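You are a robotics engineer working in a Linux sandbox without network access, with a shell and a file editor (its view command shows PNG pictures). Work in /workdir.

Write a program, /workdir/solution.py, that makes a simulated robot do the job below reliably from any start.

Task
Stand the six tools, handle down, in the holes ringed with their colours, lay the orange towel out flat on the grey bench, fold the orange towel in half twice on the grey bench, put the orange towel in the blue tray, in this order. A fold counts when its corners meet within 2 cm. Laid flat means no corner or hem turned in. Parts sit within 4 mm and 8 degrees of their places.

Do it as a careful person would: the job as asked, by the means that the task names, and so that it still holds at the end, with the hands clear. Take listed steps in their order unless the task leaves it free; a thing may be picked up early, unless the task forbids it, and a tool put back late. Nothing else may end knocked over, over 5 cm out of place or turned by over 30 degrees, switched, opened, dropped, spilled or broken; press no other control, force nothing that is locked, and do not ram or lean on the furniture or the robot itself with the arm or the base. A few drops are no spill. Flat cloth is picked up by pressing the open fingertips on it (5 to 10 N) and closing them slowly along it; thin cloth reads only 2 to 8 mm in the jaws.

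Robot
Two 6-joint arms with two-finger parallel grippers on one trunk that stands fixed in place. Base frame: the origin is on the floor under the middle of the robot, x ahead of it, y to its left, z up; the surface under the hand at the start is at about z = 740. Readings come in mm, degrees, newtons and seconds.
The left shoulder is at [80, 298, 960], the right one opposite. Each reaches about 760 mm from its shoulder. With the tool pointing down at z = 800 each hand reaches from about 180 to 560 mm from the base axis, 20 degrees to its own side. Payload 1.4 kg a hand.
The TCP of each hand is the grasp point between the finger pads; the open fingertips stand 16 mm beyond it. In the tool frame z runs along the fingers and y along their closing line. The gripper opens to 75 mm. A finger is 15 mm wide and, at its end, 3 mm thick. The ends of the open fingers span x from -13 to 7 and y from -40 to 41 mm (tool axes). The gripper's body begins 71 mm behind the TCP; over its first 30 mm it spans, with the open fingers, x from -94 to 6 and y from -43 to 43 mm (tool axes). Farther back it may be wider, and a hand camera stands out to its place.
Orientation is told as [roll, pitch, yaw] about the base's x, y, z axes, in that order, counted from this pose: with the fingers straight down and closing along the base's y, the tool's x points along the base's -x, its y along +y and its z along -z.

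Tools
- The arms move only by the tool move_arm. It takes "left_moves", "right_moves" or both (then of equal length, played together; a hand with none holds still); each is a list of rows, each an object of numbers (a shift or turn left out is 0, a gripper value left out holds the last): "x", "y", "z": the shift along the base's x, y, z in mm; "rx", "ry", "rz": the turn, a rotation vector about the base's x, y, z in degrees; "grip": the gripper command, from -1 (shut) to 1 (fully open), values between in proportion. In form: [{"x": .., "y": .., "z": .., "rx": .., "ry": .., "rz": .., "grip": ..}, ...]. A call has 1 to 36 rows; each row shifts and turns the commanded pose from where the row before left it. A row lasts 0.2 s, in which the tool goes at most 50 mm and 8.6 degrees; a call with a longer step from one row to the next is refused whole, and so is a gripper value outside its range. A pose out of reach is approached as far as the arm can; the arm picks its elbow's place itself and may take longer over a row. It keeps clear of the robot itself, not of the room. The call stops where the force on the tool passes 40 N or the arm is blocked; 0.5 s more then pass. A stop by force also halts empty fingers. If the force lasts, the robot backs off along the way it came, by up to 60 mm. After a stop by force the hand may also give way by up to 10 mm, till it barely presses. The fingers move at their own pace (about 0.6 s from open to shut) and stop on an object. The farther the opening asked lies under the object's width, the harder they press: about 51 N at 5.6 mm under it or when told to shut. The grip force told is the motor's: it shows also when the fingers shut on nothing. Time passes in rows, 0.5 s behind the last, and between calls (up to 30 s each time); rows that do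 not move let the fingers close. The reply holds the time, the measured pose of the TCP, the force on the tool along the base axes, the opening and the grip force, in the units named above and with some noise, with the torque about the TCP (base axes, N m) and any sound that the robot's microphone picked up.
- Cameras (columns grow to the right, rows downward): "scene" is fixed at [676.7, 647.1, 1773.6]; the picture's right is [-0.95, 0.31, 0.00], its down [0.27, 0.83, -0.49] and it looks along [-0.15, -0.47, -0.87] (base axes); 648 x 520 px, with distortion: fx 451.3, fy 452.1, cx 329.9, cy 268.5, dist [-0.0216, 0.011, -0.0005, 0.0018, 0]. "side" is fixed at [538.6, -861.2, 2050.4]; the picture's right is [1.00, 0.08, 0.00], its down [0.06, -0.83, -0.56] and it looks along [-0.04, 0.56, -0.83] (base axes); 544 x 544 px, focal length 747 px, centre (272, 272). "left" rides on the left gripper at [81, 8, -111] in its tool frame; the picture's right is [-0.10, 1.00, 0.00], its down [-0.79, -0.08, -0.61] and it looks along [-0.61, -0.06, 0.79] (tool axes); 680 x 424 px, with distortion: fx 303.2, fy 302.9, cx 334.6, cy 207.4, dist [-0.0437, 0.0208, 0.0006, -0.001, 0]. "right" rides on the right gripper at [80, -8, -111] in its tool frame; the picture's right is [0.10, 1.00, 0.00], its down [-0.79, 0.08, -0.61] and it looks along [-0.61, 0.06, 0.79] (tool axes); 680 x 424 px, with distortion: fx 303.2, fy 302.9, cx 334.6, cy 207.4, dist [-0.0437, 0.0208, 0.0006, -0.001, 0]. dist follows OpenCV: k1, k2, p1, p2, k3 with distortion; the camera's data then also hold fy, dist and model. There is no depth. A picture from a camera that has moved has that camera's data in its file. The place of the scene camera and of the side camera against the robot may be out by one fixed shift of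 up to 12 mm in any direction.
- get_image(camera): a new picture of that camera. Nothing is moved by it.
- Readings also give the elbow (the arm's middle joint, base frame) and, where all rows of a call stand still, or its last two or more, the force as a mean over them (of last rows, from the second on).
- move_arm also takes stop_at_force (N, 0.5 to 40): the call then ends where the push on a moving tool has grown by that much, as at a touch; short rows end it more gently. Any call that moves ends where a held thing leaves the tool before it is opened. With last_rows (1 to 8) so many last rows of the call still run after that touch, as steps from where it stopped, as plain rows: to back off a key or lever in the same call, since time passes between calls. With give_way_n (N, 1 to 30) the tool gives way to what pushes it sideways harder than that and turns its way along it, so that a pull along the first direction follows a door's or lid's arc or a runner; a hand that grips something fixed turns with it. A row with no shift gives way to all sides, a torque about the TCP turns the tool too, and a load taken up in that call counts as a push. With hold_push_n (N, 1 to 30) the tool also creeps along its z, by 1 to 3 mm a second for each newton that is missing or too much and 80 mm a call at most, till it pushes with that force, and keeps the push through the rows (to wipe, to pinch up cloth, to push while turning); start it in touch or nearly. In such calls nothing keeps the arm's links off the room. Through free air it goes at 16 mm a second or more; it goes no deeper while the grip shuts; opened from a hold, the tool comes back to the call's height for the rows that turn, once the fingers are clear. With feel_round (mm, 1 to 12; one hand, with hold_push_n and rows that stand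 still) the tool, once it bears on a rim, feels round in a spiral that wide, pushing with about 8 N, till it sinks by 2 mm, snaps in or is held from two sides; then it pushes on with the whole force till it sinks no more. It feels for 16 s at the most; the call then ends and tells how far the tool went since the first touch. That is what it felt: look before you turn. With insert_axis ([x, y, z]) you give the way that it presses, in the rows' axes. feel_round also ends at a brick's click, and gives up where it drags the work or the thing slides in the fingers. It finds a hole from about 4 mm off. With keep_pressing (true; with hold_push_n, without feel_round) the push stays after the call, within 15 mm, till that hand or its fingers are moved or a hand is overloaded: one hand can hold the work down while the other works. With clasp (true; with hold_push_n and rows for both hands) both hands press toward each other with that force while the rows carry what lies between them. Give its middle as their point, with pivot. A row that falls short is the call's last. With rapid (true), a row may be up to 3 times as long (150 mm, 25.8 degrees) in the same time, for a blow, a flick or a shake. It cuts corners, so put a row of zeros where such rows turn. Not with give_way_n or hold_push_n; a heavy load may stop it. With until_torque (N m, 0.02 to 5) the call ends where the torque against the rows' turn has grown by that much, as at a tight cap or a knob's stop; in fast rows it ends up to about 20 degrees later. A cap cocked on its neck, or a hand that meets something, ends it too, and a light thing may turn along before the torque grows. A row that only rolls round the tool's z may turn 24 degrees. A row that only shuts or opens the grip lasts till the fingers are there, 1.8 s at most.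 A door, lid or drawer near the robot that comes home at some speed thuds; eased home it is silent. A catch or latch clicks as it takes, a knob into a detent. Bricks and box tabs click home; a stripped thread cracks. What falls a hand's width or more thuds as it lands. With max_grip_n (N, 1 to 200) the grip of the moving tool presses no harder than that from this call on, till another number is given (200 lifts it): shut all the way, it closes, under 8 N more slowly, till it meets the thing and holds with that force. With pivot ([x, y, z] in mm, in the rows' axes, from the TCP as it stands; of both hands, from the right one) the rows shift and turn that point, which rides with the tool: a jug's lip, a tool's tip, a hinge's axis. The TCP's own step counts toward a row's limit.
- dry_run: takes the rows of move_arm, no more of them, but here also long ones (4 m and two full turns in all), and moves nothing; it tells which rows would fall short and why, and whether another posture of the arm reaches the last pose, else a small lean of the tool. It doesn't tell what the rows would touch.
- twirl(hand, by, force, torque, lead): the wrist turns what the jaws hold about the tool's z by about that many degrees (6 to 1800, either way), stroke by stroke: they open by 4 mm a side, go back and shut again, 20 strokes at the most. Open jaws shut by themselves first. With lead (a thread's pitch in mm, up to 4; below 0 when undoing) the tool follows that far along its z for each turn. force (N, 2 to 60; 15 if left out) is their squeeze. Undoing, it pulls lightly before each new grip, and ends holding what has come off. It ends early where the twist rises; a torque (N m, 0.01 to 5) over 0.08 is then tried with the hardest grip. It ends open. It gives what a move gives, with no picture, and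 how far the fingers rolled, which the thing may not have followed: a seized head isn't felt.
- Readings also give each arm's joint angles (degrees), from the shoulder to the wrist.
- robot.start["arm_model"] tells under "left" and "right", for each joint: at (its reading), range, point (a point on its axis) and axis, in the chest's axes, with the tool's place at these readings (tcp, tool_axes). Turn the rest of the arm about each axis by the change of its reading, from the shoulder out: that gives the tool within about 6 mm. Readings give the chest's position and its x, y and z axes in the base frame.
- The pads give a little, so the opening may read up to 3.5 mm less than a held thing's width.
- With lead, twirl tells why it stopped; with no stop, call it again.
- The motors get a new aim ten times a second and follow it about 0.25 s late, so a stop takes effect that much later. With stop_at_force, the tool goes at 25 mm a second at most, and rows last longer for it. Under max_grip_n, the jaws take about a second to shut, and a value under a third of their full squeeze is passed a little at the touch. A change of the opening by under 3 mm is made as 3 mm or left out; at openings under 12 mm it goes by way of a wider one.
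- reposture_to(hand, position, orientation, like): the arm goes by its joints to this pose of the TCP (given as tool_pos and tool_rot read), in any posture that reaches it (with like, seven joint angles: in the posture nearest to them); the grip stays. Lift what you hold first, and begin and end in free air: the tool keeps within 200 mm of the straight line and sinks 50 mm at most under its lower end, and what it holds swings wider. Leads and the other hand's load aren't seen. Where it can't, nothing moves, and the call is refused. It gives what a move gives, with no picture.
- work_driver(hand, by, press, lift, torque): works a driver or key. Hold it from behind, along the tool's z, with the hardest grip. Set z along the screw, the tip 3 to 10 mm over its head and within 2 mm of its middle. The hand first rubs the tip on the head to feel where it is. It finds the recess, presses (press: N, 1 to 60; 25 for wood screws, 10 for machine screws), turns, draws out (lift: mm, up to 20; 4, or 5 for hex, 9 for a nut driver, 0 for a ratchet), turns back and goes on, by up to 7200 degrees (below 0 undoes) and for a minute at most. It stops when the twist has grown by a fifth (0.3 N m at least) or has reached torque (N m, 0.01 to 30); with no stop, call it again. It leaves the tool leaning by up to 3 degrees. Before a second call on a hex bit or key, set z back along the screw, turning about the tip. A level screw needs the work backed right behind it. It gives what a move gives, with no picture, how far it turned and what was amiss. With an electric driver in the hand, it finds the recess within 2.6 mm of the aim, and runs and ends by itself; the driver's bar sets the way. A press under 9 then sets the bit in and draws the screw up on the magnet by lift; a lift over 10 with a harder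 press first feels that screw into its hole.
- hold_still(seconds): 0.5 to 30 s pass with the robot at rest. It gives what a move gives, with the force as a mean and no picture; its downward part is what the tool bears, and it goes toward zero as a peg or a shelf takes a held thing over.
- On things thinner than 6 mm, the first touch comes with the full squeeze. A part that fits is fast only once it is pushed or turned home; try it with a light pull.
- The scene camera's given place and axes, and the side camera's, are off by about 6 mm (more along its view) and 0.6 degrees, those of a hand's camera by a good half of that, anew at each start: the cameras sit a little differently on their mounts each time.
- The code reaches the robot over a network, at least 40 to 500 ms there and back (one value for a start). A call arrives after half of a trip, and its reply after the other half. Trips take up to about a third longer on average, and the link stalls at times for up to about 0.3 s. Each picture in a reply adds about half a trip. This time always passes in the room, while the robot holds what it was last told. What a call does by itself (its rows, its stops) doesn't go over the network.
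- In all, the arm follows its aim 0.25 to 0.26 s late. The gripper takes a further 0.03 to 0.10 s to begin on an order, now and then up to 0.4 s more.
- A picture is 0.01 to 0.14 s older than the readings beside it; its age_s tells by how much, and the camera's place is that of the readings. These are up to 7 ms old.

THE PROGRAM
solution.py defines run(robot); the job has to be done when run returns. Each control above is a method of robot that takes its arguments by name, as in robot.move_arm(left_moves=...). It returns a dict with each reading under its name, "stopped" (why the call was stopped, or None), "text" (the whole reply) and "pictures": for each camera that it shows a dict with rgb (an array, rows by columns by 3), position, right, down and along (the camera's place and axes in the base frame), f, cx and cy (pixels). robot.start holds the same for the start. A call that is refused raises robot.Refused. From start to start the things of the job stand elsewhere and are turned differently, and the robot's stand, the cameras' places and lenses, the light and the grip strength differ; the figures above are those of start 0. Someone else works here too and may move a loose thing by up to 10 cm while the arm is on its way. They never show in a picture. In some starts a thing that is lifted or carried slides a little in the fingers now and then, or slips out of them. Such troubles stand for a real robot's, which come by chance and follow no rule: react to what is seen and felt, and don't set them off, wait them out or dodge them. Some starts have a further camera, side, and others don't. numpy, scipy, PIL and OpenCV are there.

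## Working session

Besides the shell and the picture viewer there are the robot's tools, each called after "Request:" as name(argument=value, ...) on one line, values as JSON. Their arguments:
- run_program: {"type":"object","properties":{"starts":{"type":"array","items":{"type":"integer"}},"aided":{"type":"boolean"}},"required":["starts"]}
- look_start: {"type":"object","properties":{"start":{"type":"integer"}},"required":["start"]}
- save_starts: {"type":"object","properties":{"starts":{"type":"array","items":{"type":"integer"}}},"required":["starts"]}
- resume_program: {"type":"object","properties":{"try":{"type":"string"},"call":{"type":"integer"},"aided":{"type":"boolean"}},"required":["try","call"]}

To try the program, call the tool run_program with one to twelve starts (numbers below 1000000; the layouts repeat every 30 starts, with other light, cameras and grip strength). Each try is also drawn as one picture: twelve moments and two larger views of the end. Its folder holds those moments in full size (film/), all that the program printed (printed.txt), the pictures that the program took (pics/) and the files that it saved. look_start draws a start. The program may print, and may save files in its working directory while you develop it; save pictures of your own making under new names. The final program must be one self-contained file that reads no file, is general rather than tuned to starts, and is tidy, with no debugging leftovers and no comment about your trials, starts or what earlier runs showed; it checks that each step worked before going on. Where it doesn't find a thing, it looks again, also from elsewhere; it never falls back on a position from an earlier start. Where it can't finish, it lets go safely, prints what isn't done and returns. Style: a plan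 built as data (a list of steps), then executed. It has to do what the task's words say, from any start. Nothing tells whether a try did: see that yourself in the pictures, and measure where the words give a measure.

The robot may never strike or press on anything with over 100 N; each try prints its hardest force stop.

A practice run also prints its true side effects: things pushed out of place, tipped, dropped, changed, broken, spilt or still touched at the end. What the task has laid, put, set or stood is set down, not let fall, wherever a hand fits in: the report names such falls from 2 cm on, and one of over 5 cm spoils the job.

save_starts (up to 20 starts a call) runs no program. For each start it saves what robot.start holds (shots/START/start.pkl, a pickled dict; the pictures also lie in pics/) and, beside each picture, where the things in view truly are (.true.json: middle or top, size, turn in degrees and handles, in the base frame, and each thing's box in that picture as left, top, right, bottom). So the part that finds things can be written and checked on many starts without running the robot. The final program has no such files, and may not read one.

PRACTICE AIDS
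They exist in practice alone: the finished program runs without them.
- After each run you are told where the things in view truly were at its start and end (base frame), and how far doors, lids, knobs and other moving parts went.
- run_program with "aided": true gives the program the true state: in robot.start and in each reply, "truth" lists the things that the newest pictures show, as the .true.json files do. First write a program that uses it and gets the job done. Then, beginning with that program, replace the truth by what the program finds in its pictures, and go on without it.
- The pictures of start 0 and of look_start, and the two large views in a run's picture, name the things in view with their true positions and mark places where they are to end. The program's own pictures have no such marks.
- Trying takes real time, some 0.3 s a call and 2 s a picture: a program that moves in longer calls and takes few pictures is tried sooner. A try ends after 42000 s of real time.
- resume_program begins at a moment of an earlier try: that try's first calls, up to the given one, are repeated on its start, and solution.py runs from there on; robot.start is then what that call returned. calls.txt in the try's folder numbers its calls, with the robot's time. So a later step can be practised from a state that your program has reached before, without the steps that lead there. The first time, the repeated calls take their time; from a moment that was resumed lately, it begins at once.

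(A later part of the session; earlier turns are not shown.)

```bash
cd /workdir/dev; for s in 61 72 73 74; do echo == $s; sed -n '/STEP fold the towel in half$/,$p' ../runs/057_start$s/log.txt | grep -v "travel\|carry\|checkpoint\|  low\|  shut\| slid \|stages" | cut -c1-290 | head -44; done
```

```text
== 61
 320.8 #155 STEP fold the towel in half
 326.8 #157   sight left [[1.0, 8.0], [-2.0, -14.0], [-1.0, 4.0], [-0.0, -12.0]] [320. 248.   0. 224.] 0.95
 326.8 #157   corner left 0 [263.2  75.9] [0.3 0.3] [88.  0.  0. 88.] 1.0
 326.8 #158   sight right [[-1.0, -6.0], [1.0, 11.0], [-0.0, 6.0], [-7.0, 10.0]] [256. 200.  16.  72.] 0.92
 326.8 #158   corner right 1 [ 255.3 -207.9] [-3.1  6.5] [72. 88.  0.  0.] 0.96
 338.2 #164   held [ 22.  -25.3   3.1] 6.5 [23.3 26.2  2.2] 5.2 | [[666.0,77.0,743.0],[292.0,75.0,747.0],[667.0,-218.0,746.0],[284.0,-194.0,757.0]]
 343.8 #166   apex left 3.9 [[519.0, -232.0], [517.0, 71.0]] [[3.0, -13.0], [-3.0, -9.0]] [ 24. 136. 304.  80.] 0.85 lack [0.9 1.1] | [[292,72,910],[285,-193,919],[519,-219,746],[520,76,743]] 0.62
 343.8 #167   apex right 5.2 [[519.0, -216.0], [520.0, 82.0]] [[2.0, 3.0], [-2.0, 2.0]] [  8.   0. 280. 128.] 0.93 lack [0.6 7. ] | [[292,72,910],[285,-193,919],[519,-219,746],[520,76,743]] 0.62
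 349.4 #170   corner left 3 [516.4  70.9] [-1.7 -5.6] [ 0.  0. 80. 88.] 1.0
 349.4 #170   corner right 2 [ 514.  -222.2] [-5.1  1.4] [ 0. 80. 88.  0.] 1.0
 352.9 #171   before [ 0.1 -2.4 15.7] 3.9 [-1.2  3.2 18.4] 5.2 | [[522.0,76.0,743.0],[493.0,54.0,761.0],[521.0,-220.0,746.0],[473.0,-207.0,777.0]]
 355.5 #173   down [486.4  33.5] [-1.1 -0.7 16.8] 3.9 [ 468.2 -203.2] [ 1.3  0.1 13.7] 5.2 gap 232.36 237.39 | [[522.0,76.0,743.0],[492.0,55.0,762.0],[521.0,-220.0,745.0],[476.0,-210.0,773.0]]
 363.9 #180   slab [[319, 74], [306, -224], [511, -233], [528, 71]] [205. 299. 209. 306.] 0.87 lack [ 5.3  3.8  9.4 16.1] creased 0.0 | [[539,48,751],[508,-223,755],[522,-220,746],[525,75,743]] 0.53
 363.9 #180   slab [[319, 74], [306, -222], [511, -236], [528, 71]] [205. 298. 208. 309.] 0.86 lack [ 5.   3.2 12.  16. ] creased 0.0 | [[539,48,751],[508,-223,755],[522,-220,746],[525,75,743]] 0.53
 363.9 #180 DONE fold the towel in half open 0.53 top 766.0 pairs [273. 269.  30.  14. 298. 295.] by height [[0, 0, 743], [-3, -295, 746], [14, -27, 751], [-17, -298, 755]] tray ([509.0, -409.0, 755.0], -90.0) | [[525.0,75.0,743.0],[539.0,48.0,751.0],[522.0,-220.0,746.0],[508.0,-223.0,755.
 363.9 #180 STEP turn the towel lengthwise
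 363.9 #180   TURN 92.32 [16.6 -2.9] 42.68 | [[525.0,75.0,743.0],[539.0,48.0,751.0],[522.0,-220.0,746.0],[508.0,-223.0,755.0]]
 375.0 #183   pressed 1.5 l [-2.8  2.8 -5.6] [-1.   0.2  2.9] r [-4.2 -0.6 -5.6] [-0.6  0.   2.2] | [[538,49,751],[508,-223,755],[522,-220,745],[524,76,743]] 0.53
 394.3 #195   slab [[289, 64], [220, -125], [501, -237], [575, -53]] [303. 203. 309. 199.] 0.93 lack [ 3.4  6.7  2.6 11. ] creased 8.0 | [[328,65,755],[573,-51,755],[573,-37,746],[299,64,743]] 0.52
 394.3 #195 NOT DONE turn the towel lengthwise open 0.52 top 765.0 pairs [271. 265.  29.  14. 297. 292.] by height [[0, 0, 743], [274, -101, 746], [274, -115, 755], [29, 1, 755]] tray ([509.0, -409.0, 755.0], -90.0) | [[299.0,64.0,743.0],[328.0,65.0,755.0],[573.0,-37.0,746.0],[573.0,-51.0,
 394.3 #195   slab [[289, 64], [220, -125], [501, -237], [575, -53]] [303. 203. 309. 199.] 0.93 lack [ 3.4  6.7  2.6 11. ] creased 8.0 | [[328,65,755],[573,-51,755],[573,-37,746],[299,64,743]] 0.52
 394.3 #195 STEP turn the towel lengthwise
 394.3 #195   TURN 22.1 [36.   6.9] 112.9 | [[299.0,64.0,743.0],[328.0,65.0,755.0],[573.0,-37.0,746.0],[573.0,-51.0,755.0]]
 404.9 #198   pressed 1.5 l [-1.4  0.9 -4.5] [-1.3  1.   4.5] r [-2.8 -2.5 -5.3] [0.3 0.5 1.4] | [[329,65,755],[573,-51,755],[573,-37,746],[299,64,743]] 0.52
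 416.6 #206   slab [[287, 50], [233, -145], [526, -227], [579, -36]] [304. 203. 304. 198.] 0.91 lack [3.5 8.3 2.7 9.4] creased 0.0 | [[325,55,755],[578,-36,755],[576,-22,746],[295,51,743]] 0.52
 416.6 #206 NOT DONE turn the towel lengthwise open 0.52 top 765.0 pairs [269. 263.  30.  14. 296. 290.] by height [[0, 0, 743], [281, -73, 746], [283, -87, 755], [30, 4, 755]] tray ([509.0, -409.0, 755.0], -90.0) | [[295.0,51.0,743.0],[325.0,55.0,755.0],[576.0,-22.0,746.0],[578.0,-36.0,75
 416.6 #206   slab [[287, 50], [233, -145], [526, -227], [579, -36]] [304. 203. 304. 198.] 0.91 lack [3.5 8.3 2.7 9.4] creased 0.0 | [[325,55,755],[578,-36,755],[576,-22,746],[295,51,743]] 0.52
 416.6 #206 STEP turn the towel lengthwise
 416.6 #206   TURN 16.05 [26.3  8.6] 118.95 | [[295.0,51.0,743.0],[325.0,55.0,755.0],[576.0,-22.0,746.0],[578.0,-36.0,755.0]]
 427.3 #209   pressed 1.5 l [ 0.2  0.9 -4. ] [ 0.1 -0.2  3.3] r [-5.8 -3.  -7.7] [-1.7 -0.3  1.8] | [[325,55,755],[578,-36,755],[576,-22,746],[295,51,743]] 0.52
 438.4 #217   slab [[276, 23], [279, -183], [582, -186], [583, 17]] [303. 206. 307. 204.] 0.92 lack [ 5.5  6.5  4.5 10.3] creased 0.0 | [[313,34,752],[585,10,755],[580,23,746],[286,22,743]] 0.52
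 438.4 #217 DONE turn the towel lengthwise open 0.52 top 765.0 pairs [273. 267.  30.  14. 299. 294.] by height [[0, 0, 743], [294, 1, 746], [27, 12, 752], [299, -12, 755]] tray ([509.0, -409.0, 755.0], -90.0) | [[286.0,22.0,743.0],[313.0,34.0,752.0],[580.0,23.0,746.0],[585.0,10.0,755.0]]
 438.4 #217 STEP fold the towel in half again
 444.2 #219   sight left [[-0.0, -4.0], [-2.0, -5.0], [4.0, -4.0], [-11.0, 5.0]] [240. 216. 104. 224.] 0.93
 444.2 #219   corner left 0 [276.4  18.5] [ 0.2 -0.4] [88.  0.  0. 88.] 1.0
 444.2 #220   sight right [[1.0, -14.0], [-0.0, 19.0], [-8.0, 2.0], [15.0, 9.0]] [200. 200.  56. 192.] 0.72
 444.2 #220   corner right 1 [ 278.5 -161.7] [-1.2  2.5] [88. 88.  0.  0.] 1.0
 454.5 #225   held [ 31.  -27.    4.8] 6.2 [29.5 23.1  3. ] 5.7 | [[311.0,16.0,745.0],[313.0,28.0,760.0],[568.0,25.0,746.0],[579.0,10.0,755.0]]
 458.1 #227   apex left 6.0 [[502.0, -188.0], [504.0, 16.0]] [[-10.0, -16.0], [-5.0, -16.0]] [  0. 120. 184.   0.] 0.85 lack [0.4 0.6] | [[291,31,864],[504,11,755],[493,25,746],[286,16,850]] 0.38
 458.1 #228   apex right 5.7 [[502.0, -180.0], [507.0, 24.0]] [[-12.0, -8.0], [-3.0, -9.0]] [  8.   0. 176. 144.] 0.9 lack [0.3 0.9] | [[291,31,864],[504,11,755],[493,25,746],[286,16,850]] 0.38
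 462.9 #231   corner left 3 [500.5  18.8] [-4.8 -1.3] [ 0.  0. 64. 72.] 0.83
 462.9 #231   corner right 2 [ 496.  -183.1] [-5.9  0.8] [ 0. 16. 88.  0.] 1.0
 466.5 #232   before [-1.7 -4.2 24.2] 6.0 [-0.7  2.4 26.1] 5.2 | [[472.0,14.0,766.0],[486.0,28.0,776.0],[498.0,25.0,744.0],[513.0,9.0,753.0]]
 469.1 #234   down [469.1  -6.6] [ 0.1 -1.4 23.5] 6.0 [ 471.6 -141.8] [-1.5  0.4 21.4] 5.2 gap 130.16 135.17 | [[473.0,17.0,765.0],[488.0,30.0,775.0],[500.0,25.0,745.0],[514.0,8.0,752.0]]
== 72
 309.2 #145 STEP fold the towel in half
 315.3 #147   sight left [[-1.0, -4.0], [-12.0, 23.0], [3.0, -3.0], [-1.0, -3.0]] [272. 184.  40. 224.] 0.92
 315.3 #147   corner left 0 [243.2 106. ] [1.1 0.5] [88.  0.  0. 80.] 1.0
 315.3 #148   sight right [[4.0, -9.0], [-0.0, 6.0], [3.0, 2.0], [1.0, 3.0]] [272. 200.   0. 184.] 0.97
 315.3 #148   corner right 1 [ 254.9 -174.2] [-4.   8.4] [64. 88.  0.  0.] 0.95
 327.1 #154   held [ 21.2 -24.2   3.6] 4.0 [21.2 23.1  1.9] 3.4 | [[648.0,115.0,743.0],[268.0,100.0,744.0],[649.0,-182.0,747.0],[266.0,-175.0,764.0]]
 332.4 #156   apex left 4.0 [[492.0, -192.0], [486.0, 107.0]] [[-4.0, -24.0], [5.0, -18.0]] [ 16. 136. 304. 152.] 0.9 lack [0.4 2.1] | [[257,100,905],[255,-176,927],[485,-192,747],[489,102,743]] 0.61
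 332.4 #157   apex right 3.4 [[500.0, -177.0], [491.0, 117.0]] [[-3.0, -9.0], [4.0, -9.0]] [  8.   0. 280. 136.] 0.93 lack [1.  3.5] | [[257,100,905],[255,-176,927],[485,-192,747],[489,102,743]] 0.61
 338.3 #160   corner left 3 [485.1 110.1] [-3.4 -2.2] [ 0.  0. 88. 88.] 1.0
 338.3 #160   corner right 2 [ 496.7 -179. ] [0.9 5.7] [ 0. 88. 88.  0.] 1.0
 342.0 #161   before [ 1.2 -5.4 18.6] 4.0 [-0.2  4.7 15. ] 3.4 | [[489.0,103.0,743.0],[459.0,78.0,761.0],[487.0,-193.0,747.0],[442.0,-191.0,779.0]]
 346.1 #164   down [455.8  73.2] [ 1.1 -0.9 18.2] 4.0 [ 450.5 -165. ] [ 0.4  0.3 14.9] 3.4 gap 233.25 238.26 | [[489.0,103.0,743.0],[460.0,82.0,761.0],[488.0,-194.0,747.0],[444.0,-194.0,779.0]]
 354.5 #171   slab [[289, 103], [290, -191], [490, -205], [499, 114]] [201. 295. 211. 320.] 0.82 lack [ 6.7  0.8 12.7 16.3] creased 0.0 | [[501,80,756],[472,-207,747],[488,-193,746],[489,103,743]] 0.53
 354.5 #171   slab [[289, 103], [290, -190], [490, -206], [499, 114]] [200. 295. 211. 321.] 0.81 lack [ 6.6  1.2 13.8 16.3] creased 0.0 | [[501,80,756],[472,-207,747],[488,-193,746],[489,103,743]] 0.53
 354.5 #171 DONE fold the towel in half open 0.53 top 760.0 pairs [288. 273.  26.  21. 310. 296.] by height [[0, 0, 743], [-1, -296, 746], [-17, -310, 747], [12, -23, 756]] tray ([412.0, -368.0, 755.0], -91.0) | [[489.0,103.0,743.0],[501.0,80.0,756.0],[488.0,-193.0,746.0],[472.0,-207.0,747
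 354.5 #171 STEP turn the towel lengthwise
 354.5 #171   TURN 90.74 [13.4 17.5] 44.26 | [[489.0,103.0,743.0],[501.0,80.0,756.0],[488.0,-193.0,746.0],[472.0,-207.0,747.0]]
 366.3 #174   pressed 1.5 l [-2.3  0.5 -3.6] [-0.3  0.3  2.2] r [-1.2 -2.  -6.7] [ 0.3 -0.1  2.5] | [[501,80,756],[472,-207,747],[488,-193,746],[489,103,743]] 0.53
 385.2 #186   slab [[246, 89], [253, -109], [548, -143], [564, 54]] [298. 199. 320. 198.] 0.89 lack [14.9  0.7  2.  11.8] creased 0.0 | [[277,86,755],[560,35,747],[547,51,746],[253,78,743]] 0.52
 385.2 #186 DONE turn the towel lengthwise open 0.52 top 760.0 pairs [288. 272.  25.  21. 310. 295.] by height [[0, 0, 743], [294, -27, 746], [307, -43, 747], [24, 8, 755]] tray ([412.0, -368.0, 755.0], -91.0) | [[253.0,78.0,743.0],[277.0,86.0,755.0],[547.0,51.0,746.0],[560.0,35.0,747.0]]
 385.2 #186 STEP fold the towel in half again
 391.3 #188   sight left [[1.0, -8.0], [-8.0, -9.0], [1.0, -11.0], [-9.0, 4.0]] [232. 176. 120. 240.] 0.91
 391.3 #188   corner left 0 [246.2  78.5] [-0.8 -2.5] [88.  0.  0. 88.] 1.0
 391.3 #189   sight right [[9.0, 20.0], [-0.0, 7.0], [-8.0, -10.0], [6.0, -21.0]] [200. 152.   0. 184.] 0.87
 391.3 #189   corner right 1 [ 252.8 -102.3] [-0.2  0.7] [96. 88.  0.  0.] 1.0
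 400.4 #193   held [ 32.8 -23.5   5. ] 6.5 [34.3 24.8  1.5] 8.0 | [[282.0,67.0,755.0],[291.0,83.0,762.0],[542.0,55.0,746.0],[556.0,38.0,747.0]]
 403.8 #195   apex left 6.5 [[477.0, -138.0], [475.0, 65.0]] [[-9.0, -36.0], [-5.0, -31.0]] [  0. 128. 208.   0.] 0.89 lack [0.8 1.1] | [[265,84,868],[477,53,747],[462,69,745],[257,67,863]] 0.38
 403.8 #196   apex right 8.0 [[480.0, -124.0], [482.0, 72.0]] [[-10.0, -21.0], [-2.0, -25.0]] [  8.   0. 144. 128.] 0.84 lack [0.6 5.7] | [[265,84,868],[477,53,747],[462,69,745],[257,67,863]] 0.38
 408.8 #199   corner left 3 [473.2  75.9] [-5.3  7.6] [ 0.  0. 80. 72.] 0.84
 408.8 #199   corner right 2 [ 481.5 -126.3] [2.6 4.7] [ 0. 88. 88.  0.] 1.0
 412.3 #200   before [-0.2 -4.8 25.1] 6.5 [ 2.2  3.9 23.1] 7.6 | [[445.0,55.0,776.0],[455.0,71.0,778.0],[460.0,73.0,743.0],[477.0,59.0,748.0]]
 416.4 #203   down [442.2  53.4] [-0.2 -1.6 23.5] 6.5 [450.4 -84. ] [ 1.1  1.3 23.1] 7.6 gap 132.64 137.66 | [[445.0,58.0,775.0],[456.0,74.0,777.0],[460.0,74.0,743.0],[478.0,60.0,748.0]]
 424.9 #210   slab [[323, 66], [358, -134], [499, -122], [475, 82]] [141. 203. 153. 207.] 0.83 lack [2.4 1.2 1.3 4.2] creased 0.0 | [[473,75,749],[478,60,746],[461,74,744],[477,65,767]] 0.26
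 424.9 #210 DONE fold the towel in half again open 0.26 top 783.0 pairs [16. 12. 11. 22.  5. 18.] by height [[0, 0, 744], [17, -14, 746], [12, 1, 749], [16, -9, 767]] tray ([412.0, -368.0, 755.0], -91.0) | [[477.0,65.0,767.0],[473.0,75.0,749.0],[461.0,74.0,744.0],[478.0,60.0,746.0]]
 424.9 #210 STEP put the towel in the tray
 424.9 #210 CARRY 15 52 | [[477.0,65.0,767.0],[473.0,75.0,749.0],[461.0,74.0,744.0],[478.0,60.0,746.0]]
 432.3 #212   sight right [[9.0, 9.0], [-5.0, 6.0], [1.0, -0.0], [6.0, -1.0]] [200.   0. 160. 120.] 1.0
 445.3 #217   lifted 9.7 [460.8 -20.8 934.6] | [[493.0,67.0,865.0],[471.0,81.0,859.0],[407.0,52.0,805.0],[444.0,61.0,831.0]]
 447.7 #218   in 9.7 [  1.3 -83.2 190.1] [[85.0, -123.0, 118.0], [100.0, -102.0, 113.0], [79.0, -43.0, 60.0], [86.0, -68.0, 88.0]]
 451.9 #219   in 9.4 [ 0.5 59.8 16.1] [[73.0, -43.0, 26.0], [97.0, -28.0, 9.0], [84.0, -31.0, 3.0], [89.0, -32.0, 7.0]]
 460.8 #226 CARRIED | [[410.0,58.0,767.0],[400.0,77.0,749.0],[405.0,58.0,743.0],[404.0,69.0,744.0]]
 460.8 #226   slab [[281, 50], [304, -137], [450, -114], [406, 78]] [148. 190. 128. 198.] 0.89 lack [ 4.6  2.5 11.6  4.8] creased 0.0 | [[400,77,749],[404,69,744],[405,58,743],[410,58,767]] 0.24
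 460.8 #226 TROUBLE not quartered | [[400,77,749],[404,69,744],[405,58,743],[410,58,767]] 0.24
 465.5 #231 NOT DONE put the towel in the tray open 0.24 top 785.0 pairs [ 9. 20. 21. 11. 13.  5.] by height [[0, 0, 743], [-1, 11, 744], [-5, 19, 749], [5, 0, 767]] tray ([412.0, -368.0, 755.0], -91.0) | [[410.0,58.0,767.0],[400.0,77.0,749.0],[405.0,58.0,743.0],[404.0,69.0,744.0]]
== 73
 263.0 #134 STEP fold the towel in half
 267.9 #136   sight left [[2.0, -0.0], [-2.0, 12.0], [1.0, -2.0], [4.0, -1.0]] [296. 264.  24. 224.] 0.99
 267.9 #136   corner left 0 [255.2 126.2] [0.2 0.5] [88.  0.  0. 80.] 1.0
 267.9 #137   sight right [[2.0, -1.0], [-0.0, 5.0], [1.0, 4.0], [1.0, 2.0]] [280. 216.   0. 192.] 1.0
 267.9 #137   corner right 1 [ 254.7 -161.2] [-0.1 -0.3] [88. 88.  0.  0.] 1.0
 276.9 #142   held [ 21.7 -19.7   2.5] 4.2 [24.1 21.   1.5] 5.2 | [[660.0,122.0,743.0],[283.0,124.0,746.0],[661.0,-173.0,744.0],[282.0,-152.0,769.0]]
 282.1 #144   apex left 4.0 [[490.0, -173.0], [487.0, 124.0]] [[1.0, -10.0], [-0.0, -9.0]] [ 16. 136. 304. 136.] 0.89 lack [2.2 2.1] | [[264,123,907],[263,-154,930],[490,-171,744],[491,123,743]] 0.58
 282.1 #145   apex right 5.2 [[491.0, -168.0], [487.0, 128.0]] [[1.0, -4.0], [-1.0, -5.0]] [ 16. 104. 296. 128.] 0.87 lack [0.9 3.4] | [[264,123,907],[263,-154,930],[490,-171,744],[491,123,743]] 0.58
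 287.1 #148   corner left 3 [485.7 122.8] [-1.3 -3. ] [ 0.  0. 80. 88.] 1.0
 287.1 #148   corner right 2 [ 486.1 -171.9] [-4.4 -1.2] [ 0. 80. 96.  0.] 1.0
 290.2 #149   before [-0.8 -3.1 17.2] 4.0 [ 0.8  2.4 16.2] 5.2 | [[491.0,124.0,743.0],[462.0,106.0,761.0],[490.0,-171.0,744.0],[446.0,-167.0,787.0]]
 292.5 #151   down [455.9  90.8] [-1.5 -0.1 15.9] 4.0 [ 440.2 -160.5] [ 0.9  0.5 16.3] 5.2 gap 246.79 251.81 | [[491.0,124.0,743.0],[461.0,109.0,759.0],[490.0,-171.0,744.0],[446.0,-169.0,787.0]]
 299.9 #158   slab [[290, 125], [276, -170], [479, -186], [500, 126]] [204. 296. 210. 314.] 0.88 lack [ 3.9  1.7  8.6 19.2] creased 0.0 | [[505,106,750],[479,-184,743],[490,-171,743],[491,124,743]] 0.51
 299.9 #158   slab [[290, 125], [276, -170], [479, -187], [500, 126]] [203. 296. 210. 315.] 0.88 lack [ 3.9  1.4  9.3 19.2] creased 0.0 | [[505,106,750],[479,-184,743],[490,-171,743],[491,124,743]] 0.51
 299.9 #158 DONE fold the towel in half open 0.51 top 760.0 pairs [291. 277.  23.  17. 308. 295.] by height [[0, 0, 743], [11, 13, 743], [12, 308, 743], [26, 290, 750]] tray ([456.0, -345.0, 755.0], -90.0) | [[491.0,124.0,743.0],[505.0,106.0,750.0],[490.0,-171.0,743.0],[479.0,-184.0,743.0]
 299.9 #158 STEP turn the towel lengthwise
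 299.9 #158   TURN 92.17 [19.4 13. ] 42.83 | [[491.0,124.0,743.0],[505.0,106.0,750.0],[490.0,-171.0,743.0],[479.0,-184.0,743.0]]
 311.2 #162   pressed 1.5 l [-5.7  3.1 -5.4] [-4.   2.5  5.5] r [-3.9 -3.5 -6.6] [-0.5  0.4  2.2] | [[504,107,751],[479,-184,743],[490,-171,743],[491,124,743]] 0.51
 328.8 #174   slab [[244, 110], [245, -95], [544, -128], [552, 67]] [301. 206. 312. 196.] 0.84 lack [13.   1.3  3.5  5.9] creased 0.0 | [[273,109,750],[559,69,743],[546,80,743],[254,96,743]] 0.52
 328.8 #174 NOT DONE turn the towel lengthwise open 0.52 top 761.0 pairs [289. 275.  23.  17. 306. 292.] by height [[0, 0, 743], [-13, 11, 743], [-305, 27, 743], [-286, 40, 750]] tray ([456.0, -345.0, 755.0], -90.0) | [[254.0,96.0,743.0],[273.0,109.0,750.0],[546.0,80.0,743.0],[559.0,69.0,7
 328.8 #174   slab [[244, 110], [245, -95], [544, -128], [552, 67]] [301. 206. 312. 196.] 0.84 lack [13.   1.3  3.5  5.9] creased 0.0 | [[273,109,750],[559,69,743],[546,80,743],[254,96,743]] 0.52
 328.8 #174 STEP turn the towel lengthwise
 328.8 #174   TURN 7.1 [ 9.2 -2.2] 37.9 | [[254.0,96.0,743.0],[273.0,109.0,750.0],[546.0,80.0,743.0],[559.0,69.0,743.0]]
 340.6 #178   pressed 1.5 l [-2.3  1.6 -5.5] [ 1.3 -1.3  3.9] r [-2.6 -4.6 -6.2] [0.1 0.6 2.3] | [[273,109,750],[557,71,743],[545,82,743],[254,96,743]] 0.52
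 350.2 #186   slab [[237, 86], [267, -117], [558, -112], [548, 94]] [292. 206. 311. 207.] 0.83 lack [17.8  1.8  2.5 13. ] creased 0.0 | [[265,89,750],[555,86,743],[542,96,743],[249,74,743]] 0.52
 350.2 #186 DONE turn the towel lengthwise open 0.52 top 760.0 pairs [290. 277.  22.  16. 306. 294.] by height [[0, 0, 743], [-13, 10, 743], [-306, -12, 743], [-290, 3, 750]] tray ([456.0, -345.0, 755.0], -90.0) | [[249.0,74.0,743.0],[265.0,89.0,750.0],[542.0,96.0,743.0],[555.0,86.0,743.0]
 350.2 #186 STEP fold the towel in half again
 355.2 #188   sight left [[0.0, -3.0], [-1.0, -14.0], [-1.0, 12.0], [-12.0, 1.0]] [248. 160. 136. 224.] 0.88
 355.2 #188   corner left 0 [238.5  84.1] [0.6 0.4] [80.  0.  0. 72.] 0.89
 355.2 #189   sight right [[1.0, 7.0], [-1.0, 11.0], [-3.0, 0.0], [-8.0, 4.0]] [200. 192.  16. 200.] 0.92
 355.2 #189   corner right 1 [ 267.5 -108.3] [ 1.7 -1.9] [96. 88.  0.  0.] 1.0
 365.4 #195   held [ 31.9 -25.6   4.6] 3.8 [29.9 22.5  1.8] 12.4 | [[281.0,71.0,749.0],[281.0,82.0,761.0],[536.0,99.0,743.0],[550.0,89.0,743.0]]
 368.9 #197   apex left 3.6 [[488.0, -112.0], [472.0, 88.0]] [[-11.0, -30.0], [3.0, -34.0]] [  8. 128. 216. 128.] 0.82 lack [ 0.7 10.2] | [[254,79,870],[479,76,743],[465,86,743],[254,68,858]] 0.39
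 368.9 #198   apex right 12.4 [[490.0, -113.0], [476.0, 90.0]] [[-11.0, -31.0], [5.0, -33.0]] [  8.   0. 144. 128.] 0.83 lack [0.8 8. ] | [[254,79,870],[479,76,743],[465,86,743],[254,68,858]] 0.39
 373.1 #201   corner left 3 [466.8  88. ] [-7.5 -0.9] [ 0.  0. 80. 64.] 0.88
 373.1 #201   corner right 2 [ 492.2 -119.3] [ 3.  -6.4] [ 0. 88. 96.  0.] 1.0
 376.2 #202   before [-0.4 -4.2 23.5] 3.4 [-0.4  2.5 23.6] 12.4 | [[446.0,66.0,768.0],[450.0,76.0,780.0],[460.0,88.0,743.0],[475.0,80.0,743.0]]
 378.6 #204   down [437.7  61.1] [ 0.2 -1.6 23.9] 3.4 [458.8 -88.9] [ 0.6  1.5 23.2] 12.4 gap 146.49 151.52 | [[447.0,68.0,768.0],[450.0,79.0,780.0],[461.0,89.0,743.0],[476.0,81.0,743.0]]
 386.2 #211   slab [[315, 55], [367, -146], [507, -114], [465, 93]] [144. 208. 154. 211.] 0.83 lack [2.3 6.2 0.4 7.3] creased 0.0 | [[466,86,755],[476,81,743],[460,89,743],[458,74,769]] 0.27
 386.2 #211 DONE fold the towel in half again open 0.27 top 780.0 pairs [11.  7. 14. 18. 19. 15.] by height [[0, 0, 743], [-16, 8, 743], [-10, 5, 755], [-18, -7, 769]] tray ([456.0, -345.0, 755.0], -90.0) | [[458.0,74.0,769.0],[466.0,86.0,755.0],[460.0,89.0,743.0],[476.0,81.0,743.0]]
 386.2 #211 STEP put the towel in the tray
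 386.2 #211 CARRY 0 52 | [[458.0,74.0,769.0],[466.0,86.0,755.0],[460.0,89.0,743.0],[476.0,81.0,743.0]]
 392.1 #213   sight right [[-1.0, 10.0], [3.0, 2.0], [2.0, -1.0], [-1.0, -11.0]] [200.   0. 152. 112.] 0.98
 403.9 #218   lifted 8.0 [456.8 -30.7 934. ] | [[451.0,41.0,838.0],[441.0,34.0,811.0],[394.0,17.0,781.0],[441.0,11.0,785.0]]
== 74
 342.8 #166 STEP fold the towel in half
 348.4 #168   sight left [[-2.0, 0.0], [-5.0, -5.0], [-9.0, 10.0], [-6.0, -2.0]] [304. 256.  16. 216.] 0.99
 348.4 #168   corner left 0 [244.9 126.9] [3.  1.5] [88.  0.  0. 88.] 1.0
 348.4 #169   sight right [[-2.0, 6.0], [-1.0, 8.0], [-3.0, 1.0], [1.0, 0.0]] [288. 208.   0. 248.] 0.98
 348.4 #169   corner right 1 [ 250.6 -157.8] [-1.1  2.4] [80. 88.  0.  0.] 1.0
 359.2 #175   held [ 20.8 -21.4   1.6] 6.4 [18.5 22.6 -0.3] 5.9 | [[654.0,132.0,743.0],[276.0,126.0,747.0],[653.0,-164.0,743.0],[278.0,-145.0,762.0]]
 364.4 #177   apex left 3.9 [[480.0, -175.0], [479.0, 121.0]] [[-4.0, -16.0], [4.0, -21.0]] [ 16. 128. 304. 144.] 0.91 lack [1.9 1.3] | [[268,126,911],[263,-144,927],[487,-175,743],[490,120,743]] 0.59
 364.4 #178   apex right 4.8 [[486.0, -169.0], [480.0, 129.0]] [[-1.0, -10.0], [2.0, -13.0]] [  8.   0. 288. 128.] 0.92 lack [0.7 2.8] | [[268,126,911],[263,-144,927],[487,-175,743],[490,120,743]] 0.59
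 369.7 #181   corner left 3 [478.2 124.1] [-1.4 -1.1] [ 0.  0. 88. 80.] 1.0
 369.7 #181   corner right 2 [ 480.7 -169.8] [-2.3  2.3] [ 0. 80. 88.  0.] 1.0
 373.0 #182   before [ 0.1 -3.5 17.2] 3.9 [-0.1  4.1 17.1] 4.8 | [[490.0,121.0,743.0],[459.0,103.0,764.0],[487.0,-175.0,743.0],[443.0,-164.0,782.0]]
 374.3 #183   down [448.4  90.3] [-0.7 -0.5 16. ] 3.9 [ 434.7 -155.1] [ 1.  -0.1 17.4] 4.8 gap 240.81 245.82 | [[490.0,121.0,743.0],[458.0,106.0,763.0],[488.0,-175.0,743.0],[445.0,-167.0,782.0]]
 382.4 #190   slab [[279, 117], [276, -179], [476, -187], [490, 124]] [201. 298. 211. 312.] 0.9 lack [ 6.   1.8  6.1 15.2] creased 0.0 | [[500,103,755],[478,-185,747],[488,-175,743],[490,121,743]] 0.53
 382.4 #190   slab [[279, 117], [276, -179], [476, -189], [490, 124]] [201. 297. 211. 315.] 0.89 lack [ 5.8  1.5  8.3 15.2] creased 0.0 | [[500,103,755],[478,-185,747],[488,-175,743],[490,121,743]] 0.53
 382.4 #190 DONE fold the towel in half open 0.53 top 761.0 pairs [289. 278.  21.  14. 306. 296.] by height [[0, 0, 743], [-2, -296, 743], [-12, -306, 747], [10, -18, 755]] tray ([301.0, -385.0, 755.0], -100.0) | [[490.0,121.0,743.0],[500.0,103.0,755.0],[488.0,-175.0,743.0],[478.0,-185.0,7
 382.4 #190 STEP turn the towel lengthwise
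 382.4 #190   TURN 90.51 [25.1 19.1] 44.49 | [[490.0,121.0,743.0],[500.0,103.0,755.0],[488.0,-175.0,743.0],[478.0,-185.0,747.0]]
 394.6 #194   pressed 1.5 l [ 4.5 -3.3 -5.6] [-5.6  3.6  1.4] r [-3.9 -2.9 -6.2] [0.1 0.2 1.9] | [[500,103,755],[478,-185,747],[488,-175,743],[490,121,743]] 0.53
 413.0 #206   slab [[247, 96], [248, -104], [546, -129], [556, 65]] [299. 201. 310. 195.] 0.87 lack [11.1  2.7  3.1  1.5] creased 0.0 | [[280,99,755],[566,63,747],[556,73,743],[261,91,743]] 0.52
 413.0 #206 DONE turn the towel lengthwise open 0.52 top 760.0 pairs [288. 277.  21.  14. 306. 296.] by height [[0, 0, 743], [295, -18, 743], [305, -28, 747], [19, 8, 755]] tray ([301.0, -385.0, 755.0], -100.0) | [[261.0,91.0,743.0],[280.0,99.0,755.0],[556.0,73.0,743.0],[566.0,63.0,747.0]]
 413.0 #206 STEP fold the towel in half again
 418.5 #208   sight left [[-2.0, -4.0], [-4.0, 2.0], [-3.0, 22.0], [-7.0, 12.0]] [232. 160.  88. 216.] 0.89
 418.5 #208   corner left 0 [246.4  93.1] [0.6 0.8] [88.  0.  0. 88.] 1.0
 418.5 #209   sight right [[1.0, 21.0], [0.0, 11.0], [-16.0, -3.0], [4.0, -4.0]] [200. 192.  48. 200.] 0.91
 418.5 #209   corner right 1 [248.6 -92.6] [-0.3  1.3] [88. 88.  0.  0.] 1.0
 429.5 #215   held [ 29.4 -23.9   4.1] 6.2 [29.1 23.7  1.4] 12.3 | [[288.0,85.0,744.0],[291.0,88.0,766.0],[548.0,79.0,743.0],[559.0,67.0,747.0]]
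 432.8 #217   apex left 3.9 [[467.0, -104.0], [471.0, 93.0]] [[-10.0, -8.0], [-4.0, -6.0]] [  0. 128. 144.   0.] 0.65 lack [0.8 0.9] | [[267,92,873],[487,72,747],[476,83,743],[267,86,852]] 0.39
 432.8 #218   apex right 12.0 [[472.0, -112.0], [482.0, 75.0]] [[-13.0, -16.0], [-2.0, -24.0]] [  8.   0. 160. 144.] 0.91 lack [0.2 0.8] | [[267,92,873],[487,72,747],[476,83,743],[267,86,852]] 0.39
 437.5 #221   corner left 3 [472.3  88.1] [-4.3  4.2] [ 0.  0. 80. 72.] 0.92
 437.5 #221   corner right 2 [ 468.1 -119.3] [ -1.6 -11.4] [  0.  88. 104.   0.] 1.0
 440.9 #222   before [ 0.7 -4.7 24.2] 3.9 [-2.2  4.2 22.9] 12.0 | [[451.0,75.0,766.0],[459.0,78.0,785.0],[478.0,84.0,743.0],[489.0,74.0,748.0]]
 443.4 #224   down [440.5  66.3] [ 1.4 -0.6 22. ] 3.9 [438.6 -76.8] [ 0.3  0.4 23.8] 12.0 gap 138.09 143.1 | [[452.0,80.0,764.0],[459.0,82.0,782.0],[478.0,85.0,743.0],[489.0,74.0,748.0]]
 451.9 #231   slab [[327, 83], [333, -120], [485, -121], [471, 85]] [152. 204. 144. 207.] 0.89 lack [2.7 4.7 5.9 1. ] creased 0.0 | [[484,88,755],[487,76,745],[476,86,743],[475,77,772]] 0.27
 451.9 #231 DONE fold the towel in half again open 0.27 top 778.0 pairs [12.  8. 14. 15. 12.  9.] by height [[0, 0, 743], [11, -10, 745], [8, 2, 755], [-1, -9, 772]] tray ([301.0, -385.0, 755.0], -100.0) | [[475.0,77.0,772.0],[484.0,88.0,755.0],[476.0,86.0,743.0],[487.0,76.0,745.0]]
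 451.9 #231 STEP put the towel in the tray
 451.9 #231 CARRY 15 52 | [[475.0,77.0,772.0],[484.0,88.0,755.0],[476.0,86.0,743.0],[487.0,76.0,745.0]]
 458.5 #233   sight right [[2.0, 15.0], [2.0, 8.0], [1.0, 6.0], [-1.0, -0.0]] [200.   0. 160. 112.] 0.99
 470.8 #238   lifted 11.2 [446.7   3.6 935.8] | [[460.0,98.0,873.0],[441.0,89.0,840.0],[418.0,79.0,807.0],[449.0,83.0,808.0]]
 473.2 #239   in 11.2 [  6.1 -81.1 194.3] [[96.0, -106.0, 127.0], [90.0, -85.0, 96.0], [80.0, -60.0, 63.0], [81.0, -92.0, 64.0]]
 477.7 #240   in 11.2 [ 2.7 64.3 16. ] [[91.0, -40.0, 34.0], [94.0, -62.0, 16.0], [105.0, -51.0, 3.0], [84.0, -73.0, 6.0]]
 486.0 #247 CARRIED | [[416.0,82.0,773.0],[437.0,86.0,756.0],[425.0,97.0,743.0],[448.0,76.0,746.0]]
 486.0 #247   slab [[282, 70], [299, -116], [437, -102], [437, 99]] [139. 188. 158. 203.] 0.8 lack [ 1.   2.7  1.2 18.3] creased 0.0 | [[437,86,756],[448,76,746],[425,97,743],[416,82,773]] 0.26
 486.0 #247 CARRY 15 45 | [[416.0,82.0,773.0],[437.0,86.0,756.0],[425.0,97.0,743.0],[448.0,76.0,746.0]]
 492.4 #249   sight right [[0.0, 17.0], [1.0, 7.0], [-0.0, 2.0], [-2.0, -8.0]] [192.   0. 136. 104.] 0.87
```

```bash
cd /workdir/dev; for s in 61 73; do echo == $s; sed -n '/STEP turn/,/STEP fold the towel in half again/p' ../runs/057_start$s/log.txt | grep "TURN\|slid\|pressed\|stages" | cut -c1-230; done; sed -n '/STEP fold the towel in half$/,/NOT DONE/p' ../runs/057_start68/log.txt | grep -v "travel\|carry" | cut -c1-280
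```

```text
== 61
 363.9 #180   TURN 92.32 [16.6 -2.9] 42.68 | [[525.0,75.0,743.0],[539.0,48.0,751.0],[522.0,-220.0,746.0],[508.0,-223.0,755.0]]
 363.9 #180    stages {'l': '-47/15/30/38 -31/7/21/44 -16/0/11/41 -1/0/29/42 14/0/35/48 29/0/40/46 45/0/34/40', 'r': '-47/0/45/38 -31/0/55/44 -16/0/51/41 -1/0/46/42 14/0/41/48 29/0/35/46 45/0/27/40'}
 375.0 #183   pressed 1.5 l [-2.8  2.8 -5.6] [-1.   0.2  2.9] r [-4.2 -0.6 -5.6] [-0.6  0.   2.2] | [[538,49,751],[508,-223,755],[522,-220,745],[524,76,743]] 0.53
 376.9 #184   slid l miss [ 0.5  5.9 -1.1] [-5.7  3.8  2.1] r miss [ 5.1 -1.9  0.4] [-3.2 -0.4  1.4] | [[511,70,751],[538,-202,755],[550,-196,746],[493,94,743]] 0.52
 379.1 #185   slid l miss [-2.6  1.9 -2. ] [-5.3  3.2  2.1] r miss [-0.5 -1.1 -0.9] [-3.7 -0.3  0.9] | [[474,91,751],[573,-164,755],[583,-155,746],[450,109,743]] 0.52
 381.0 #186   slid l miss [-5.9  2.6 -1.6] [ 5.6 -3.6  2.5] r miss [ 1.5 -0.8  0.2] [-4.3 -0.3  0.9] | [[441,96,753],[584,-135,755],[592,-123,746],[415,111,743]] 0.52
 382.9 #187   slid l miss [-6.2 -3.6 -1.6] [ 5.4 -2.4  3. ] r miss [-2.5  4.6  0.4] [-4.7 -1.4  0.7] | [[403,97,754],[588,-102,755],[593,-89,746],[375,107,743]] 0.52
 385.0 #188   slid l miss [-0.9 -1.6 -2.2] [ 5.  -1.9  2.6] r miss [1.  3.6 0.7] [-5.2 -2.4  1.3] | [[365,83,756],[582,-75,755],[585,-61,746],[337,90,743]] 0.52
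 386.9 #189   slid l miss [ 2.5 -2.1 -2.6] [ 4.3 -1.9  3. ] r miss [-0.1  1.9  0.6] [-6.3 -2.5  0.9] | [[331,61,757],[573,-51,755],[573,-37,746],[302,64,743]] 0.52
 394.3 #195   TURN 22.1 [36.   6.9] 112.9 | [[299.0,64.0,743.0],[328.0,65.0,755.0],[573.0,-37.0,746.0],[573.0,-51.0,755.0]]
 394.3 #195    stages {'l': '22/0/42/44 33/0/42/38 45/0/33/35', 'r': '22/0/44/44 33/0/37/38 45/0/28/35'}
 404.9 #198   pressed 1.5 l [-1.4  0.9 -4.5] [-1.3  1.   4.5] r [-2.8 -2.5 -5.3] [0.3 0.5 1.4] | [[329,65,755],[573,-51,755],[573,-37,746],[299,64,743]] 0.52
 407.1 #199   slid l miss [ 1.2 -1.1 -1.1] [ 3.3 -1.9  3.4] r miss [2.1 3.4 1.3] [-5.  -2.   0.8] | [[325,58,755],[576,-38,755],[575,-25,746],[295,56,743]] 0.52
 409.2 #200   slid l miss [-1.1 -1.8 -0.4] [-3.1  3.7  4.3] r miss [0.1 1.5 0.2] [-6.  -2.3  0.5] | [[333,47,762],[577,-36,755],[576,-22,747],[305,49,743]] 0.51
 416.6 #206   TURN 16.05 [26.3  8.6] 118.95 | [[295.0,51.0,743.0],[325.0,55.0,755.0],[576.0,-22.0,746.0],[578.0,-36.0,755.0]]
 416.6 #206    stages {'l': '28/0/42/40 45/0/33/35', 'r': '28/0/41/40 45/0/28/35'}
 427.3 #209   pressed 1.5 l [ 0.2  0.9 -4. ] [ 0.1 -0.2  3.3] r [-5.8 -3.  -7.7] [-1.7 -0.3  1.8] | [[325,55,755],[578,-36,755],[576,-22,746],[295,51,743]] 0.52
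 429.7 #210   slid l miss [ 0.4  0.5 -0.8] [ 3.2 -2.1  3.3] r miss [2.2 3.1 0.4] [-6.  -2.8  1.4] | [[315,35,752],[585,9,755],[580,21,746],[288,23,743]] 0.51
 431.0 #211   slid l miss [ 0.5  0.3 -0.5] [ 3.5 -2.1  3.9] r miss [0.3 1.8 0.2] [-6.1 -3.   1.3] | [[315,34,752],[585,10,755],[580,23,746],[288,23,743]] 0.51
== 73
 299.9 #158   TURN 92.17 [19.4 13. ] 42.83 | [[491.0,124.0,743.0],[505.0,106.0,750.0],[490.0,-171.0,743.0],[479.0,-184.0,743.0]]
 299.9 #158    stages {'l': '-47/0/17/35 -31/0/29/43 -16/0/36/37 -1/0/41/37 14/0/46/41 29/0/50/49 45/0/34/41', 'r': '-47/0/35/35 -31/0/54/43 -16/0/50/37 -1/0/45/37 14/0/40/41 29/0/33/49 45/0/24/41'}
 311.2 #162   pressed 1.5 l [-5.7  3.1 -5.4] [-4.   2.5  5.5] r [-3.9 -3.5 -6.6] [-0.5  0.4  2.2] | [[504,107,751],[479,-184,743],[490,-171,743],[491,124,743]] 0.51
 313.0 #163   slid l miss [-2.6  7.8 -1.8] [ 5.  -3.9  2.4] r miss [ 3.9 -2.6  0.9] [-3.6 -0.8  2. ] | [[478,124,753],[507,-164,743],[516,-150,743],[462,140,743]] 0.52
 314.8 #164   slid l miss [-2.1  2.6 -1.7] [ 4.9 -3.5  2.4] r miss [-0.5 -0.5  1.1] [-3.9 -0.8  1.8] | [[434,150,751],[548,-118,743],[552,-101,743],[414,160,743]] 0.52
 316.6 #165   slid l miss [-1.4 -0.1 -1.8] [ 4.2 -2.6  1.7] r miss [-0.4 -0.3  1.3] [-3.9 -1.   1.8] | [[389,159,750],[570,-69,743],[569,-53,743],[367,163,743]] 0.53
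 318.4 #166   slid l miss [-2.4 -0.9 -2. ] [ 3.8 -1.7  1.6] r miss [-1.2  2.1  1.3] [-4.2 -1.7  1.6] | [[348,154,750],[580,-22,743],[574,-6,743],[326,151,743]] 0.53
 320.1 #167   slid l miss [-3.5 -4.2 -2.2] [ 4.2 -1.3  1.8] r miss [-1.7  3.9  1.8] [-4.9 -2.6  1. ] | [[311,139,750],[577,23,743],[568,38,743],[290,131,743]] 0.52
 322.1 #168   slid l miss [ 1.9 -2.  -2.5] [ 3.9 -0.8  1.9] r miss [-1.6  1.2  1.7] [-5.8 -3.5  0.4] | [[273,109,750],[559,69,743],[546,80,743],[254,97,743]] 0.52
 328.8 #174   TURN 7.1 [ 9.2 -2.2] 37.9 | [[254.0,96.0,743.0],[273.0,109.0,750.0],[546.0,80.0,743.0],[559.0,69.0,743.0]]
 328.8 #174    stages {'l': '-52/0/10/34 -45/0/11/37', 'r': '-52/0/28/34 -45/0/38/37'}
 340.6 #178   pressed 1.5 l [-2.3  1.6 -5.5] [ 1.3 -1.3  3.9] r [-2.6 -4.6 -6.2] [0.1 0.6 2.3] | [[273,109,750],[557,71,743],[545,82,743],[254,96,743]] 0.52
 342.1 #179   slid l miss [ 1.8  6.8 -1.5] [ 6.  -4.9  2.5] r miss [ 4.6 -2.7  0.9] [-3.1 -0.4  1.8] | [[269,97,750],[556,73,743],[544,84,743],[252,83,743]] 0.51
 343.5 #180   slid l miss [ 0.5 -1.7 -1.4] [ 4.9 -5.   2.6] r miss [-2.3  1.4  1.3] [-3.8 -1.2  1.7] | [[265,89,750],[556,84,743],[543,95,744],[249,74,743]] 0.51
 305.9 #158 STEP fold the towel in half
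 311.2 #160   sight left [[-0.0, 0.0], [-3.0, 22.0], [4.0, -15.0], [11.0, -10.0]] [288. 200.  32. 232.] 0.95
 311.2 #160   corner left 0 [235.   66.1] [3.  1.8] [88.  0.  0. 88.] 1.0
 311.2 #161   sight right [[-3.0, 4.0], [-2.0, 7.0], [-4.0, 1.0], [-1.0, -3.0]] [304. 208.   0. 208.] 0.93
 311.2 #161   corner right 1 [ 223.3 -222. ] [-2.8  5.1] [80. 88.  0.  0.] 1.0
 318.3 #166   low [-1.   1.5  4.5] [ 0.  -0.4  8. ] [-2.6 -3.9  1.6] [-0.9 -1.2  1.9]
 321.7 #167   shut [ 4.1 -1.3  4.6] [-0.6  0.4 12.9] 4.0 [6.8 3.2 0.5] [-1.9 -1.7  6.3] 4.0 | [[259,54,763],[252,-193,766],[622,-232,743],[629,63,749]] 0.95
 321.7 #167   held [ 19.1 -22.3   4.6] 4.0 [21.7 24.3  0.5] 4.0 | [[629.0,63.0,749.0],[259.0,54.0,763.0],[622.0,-232.0,743.0],[252.0,-193.0,766.0]]
 327.1 #169   apex left 4.0 [[470.0, -246.0], [467.0, 60.0]] [[3.0, -19.0], [-4.0, -7.0]] [ 16. 128. 312. 136.] 0.9 lack [5.2 2.4] | [[266,53,924],[257,-195,933],[465,-231,743],[470,63,749]] 0.56
 327.1 #170   apex right 3.6 [[463.0, -230.0], [463.0, 66.0]] [[2.0, -3.0], [-2.0, -1.0]] [ 16.   8. 296. 128.] 0.84 lack [0.7 0.8] | [[266,53,924],[257,-195,933],[465,-231,743],[470,63,749]] 0.56
 332.1 #173   corner left 3 [467.1  61.5] [ 2.  -1.8] [ 0.  0. 88. 88.] 1.0
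 332.1 #173   corner right 2 [ 460.4 -232.5] [-5.7  5.4] [ 0. 80. 80.  0.] 1.0
 335.4 #174   before [ 0.1 -3.4 18.3] 4.0 [ 1.4  1.3 16.5] 3.6 | [[471.0,64.0,749.0],[434.0,31.0,779.0],[471.0,-231.0,743.0],[431.0,-213.0,786.0]]
 337.8 #176   down [429.2  27.1] [-0.8 -1.5 15.4] 4.0 [ 422.4 -219.5] [-1.9  0.1 16.8] 3.6 gap 241.71 246.72 | [[470.0,64.0,749.0],[433.0,33.0,776.0],[472.0,-230.0,744.0],[429.0,-215.0,786.0]]
 345.4 #183   slab [[274, 60], [262, -235], [468, -242], [460, 66]] [206. 297. 186. 309.] 0.89 lack [ 1.8  3.5 13.3  4.6] creased 640.0 | [[448,43,779],[426,-228,780],[474,-228,743],[465,66,749]] 0.5
 345.4 #183   slab [[274, 60], [262, -236], [468, -241], [460, 66]] [206. 297. 186. 308.] 0.85 lack [ 1.6  3.1 12.6  4.6] creased 640.0 | [[448,43,779],[426,-228,780],[474,-228,743],[465,66,749]] 0.5
 345.4 #183 NOT DONE fold the towel in half open 0.5 top 780.0 pairs [272. 272.  29.  48. 297. 294.] by height [[0, 0, 743], [-9, 294, 749], [-26, 271, 779], [-48, 0, 780]] tray ([487.0, -417.0, 755.0], -91.0) | [[465.0,66.0,749.0],[448.0,43.0,779.0],[474.0,-228.0,743.0],[426.0,-
```

```bash
cd /workdir/dev; python3 top.py 057 after any 6 0.5 61 68 72 73 74 | tail -3
```

```text
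108
```

View /workdir/dev/m.png

```text
read_image /workdir/dev/m.png failed: ret.returncode=1, ret.stderr=b'convert: the picture is 1500x4860 pixels; each side may be at most 4096\n'
```

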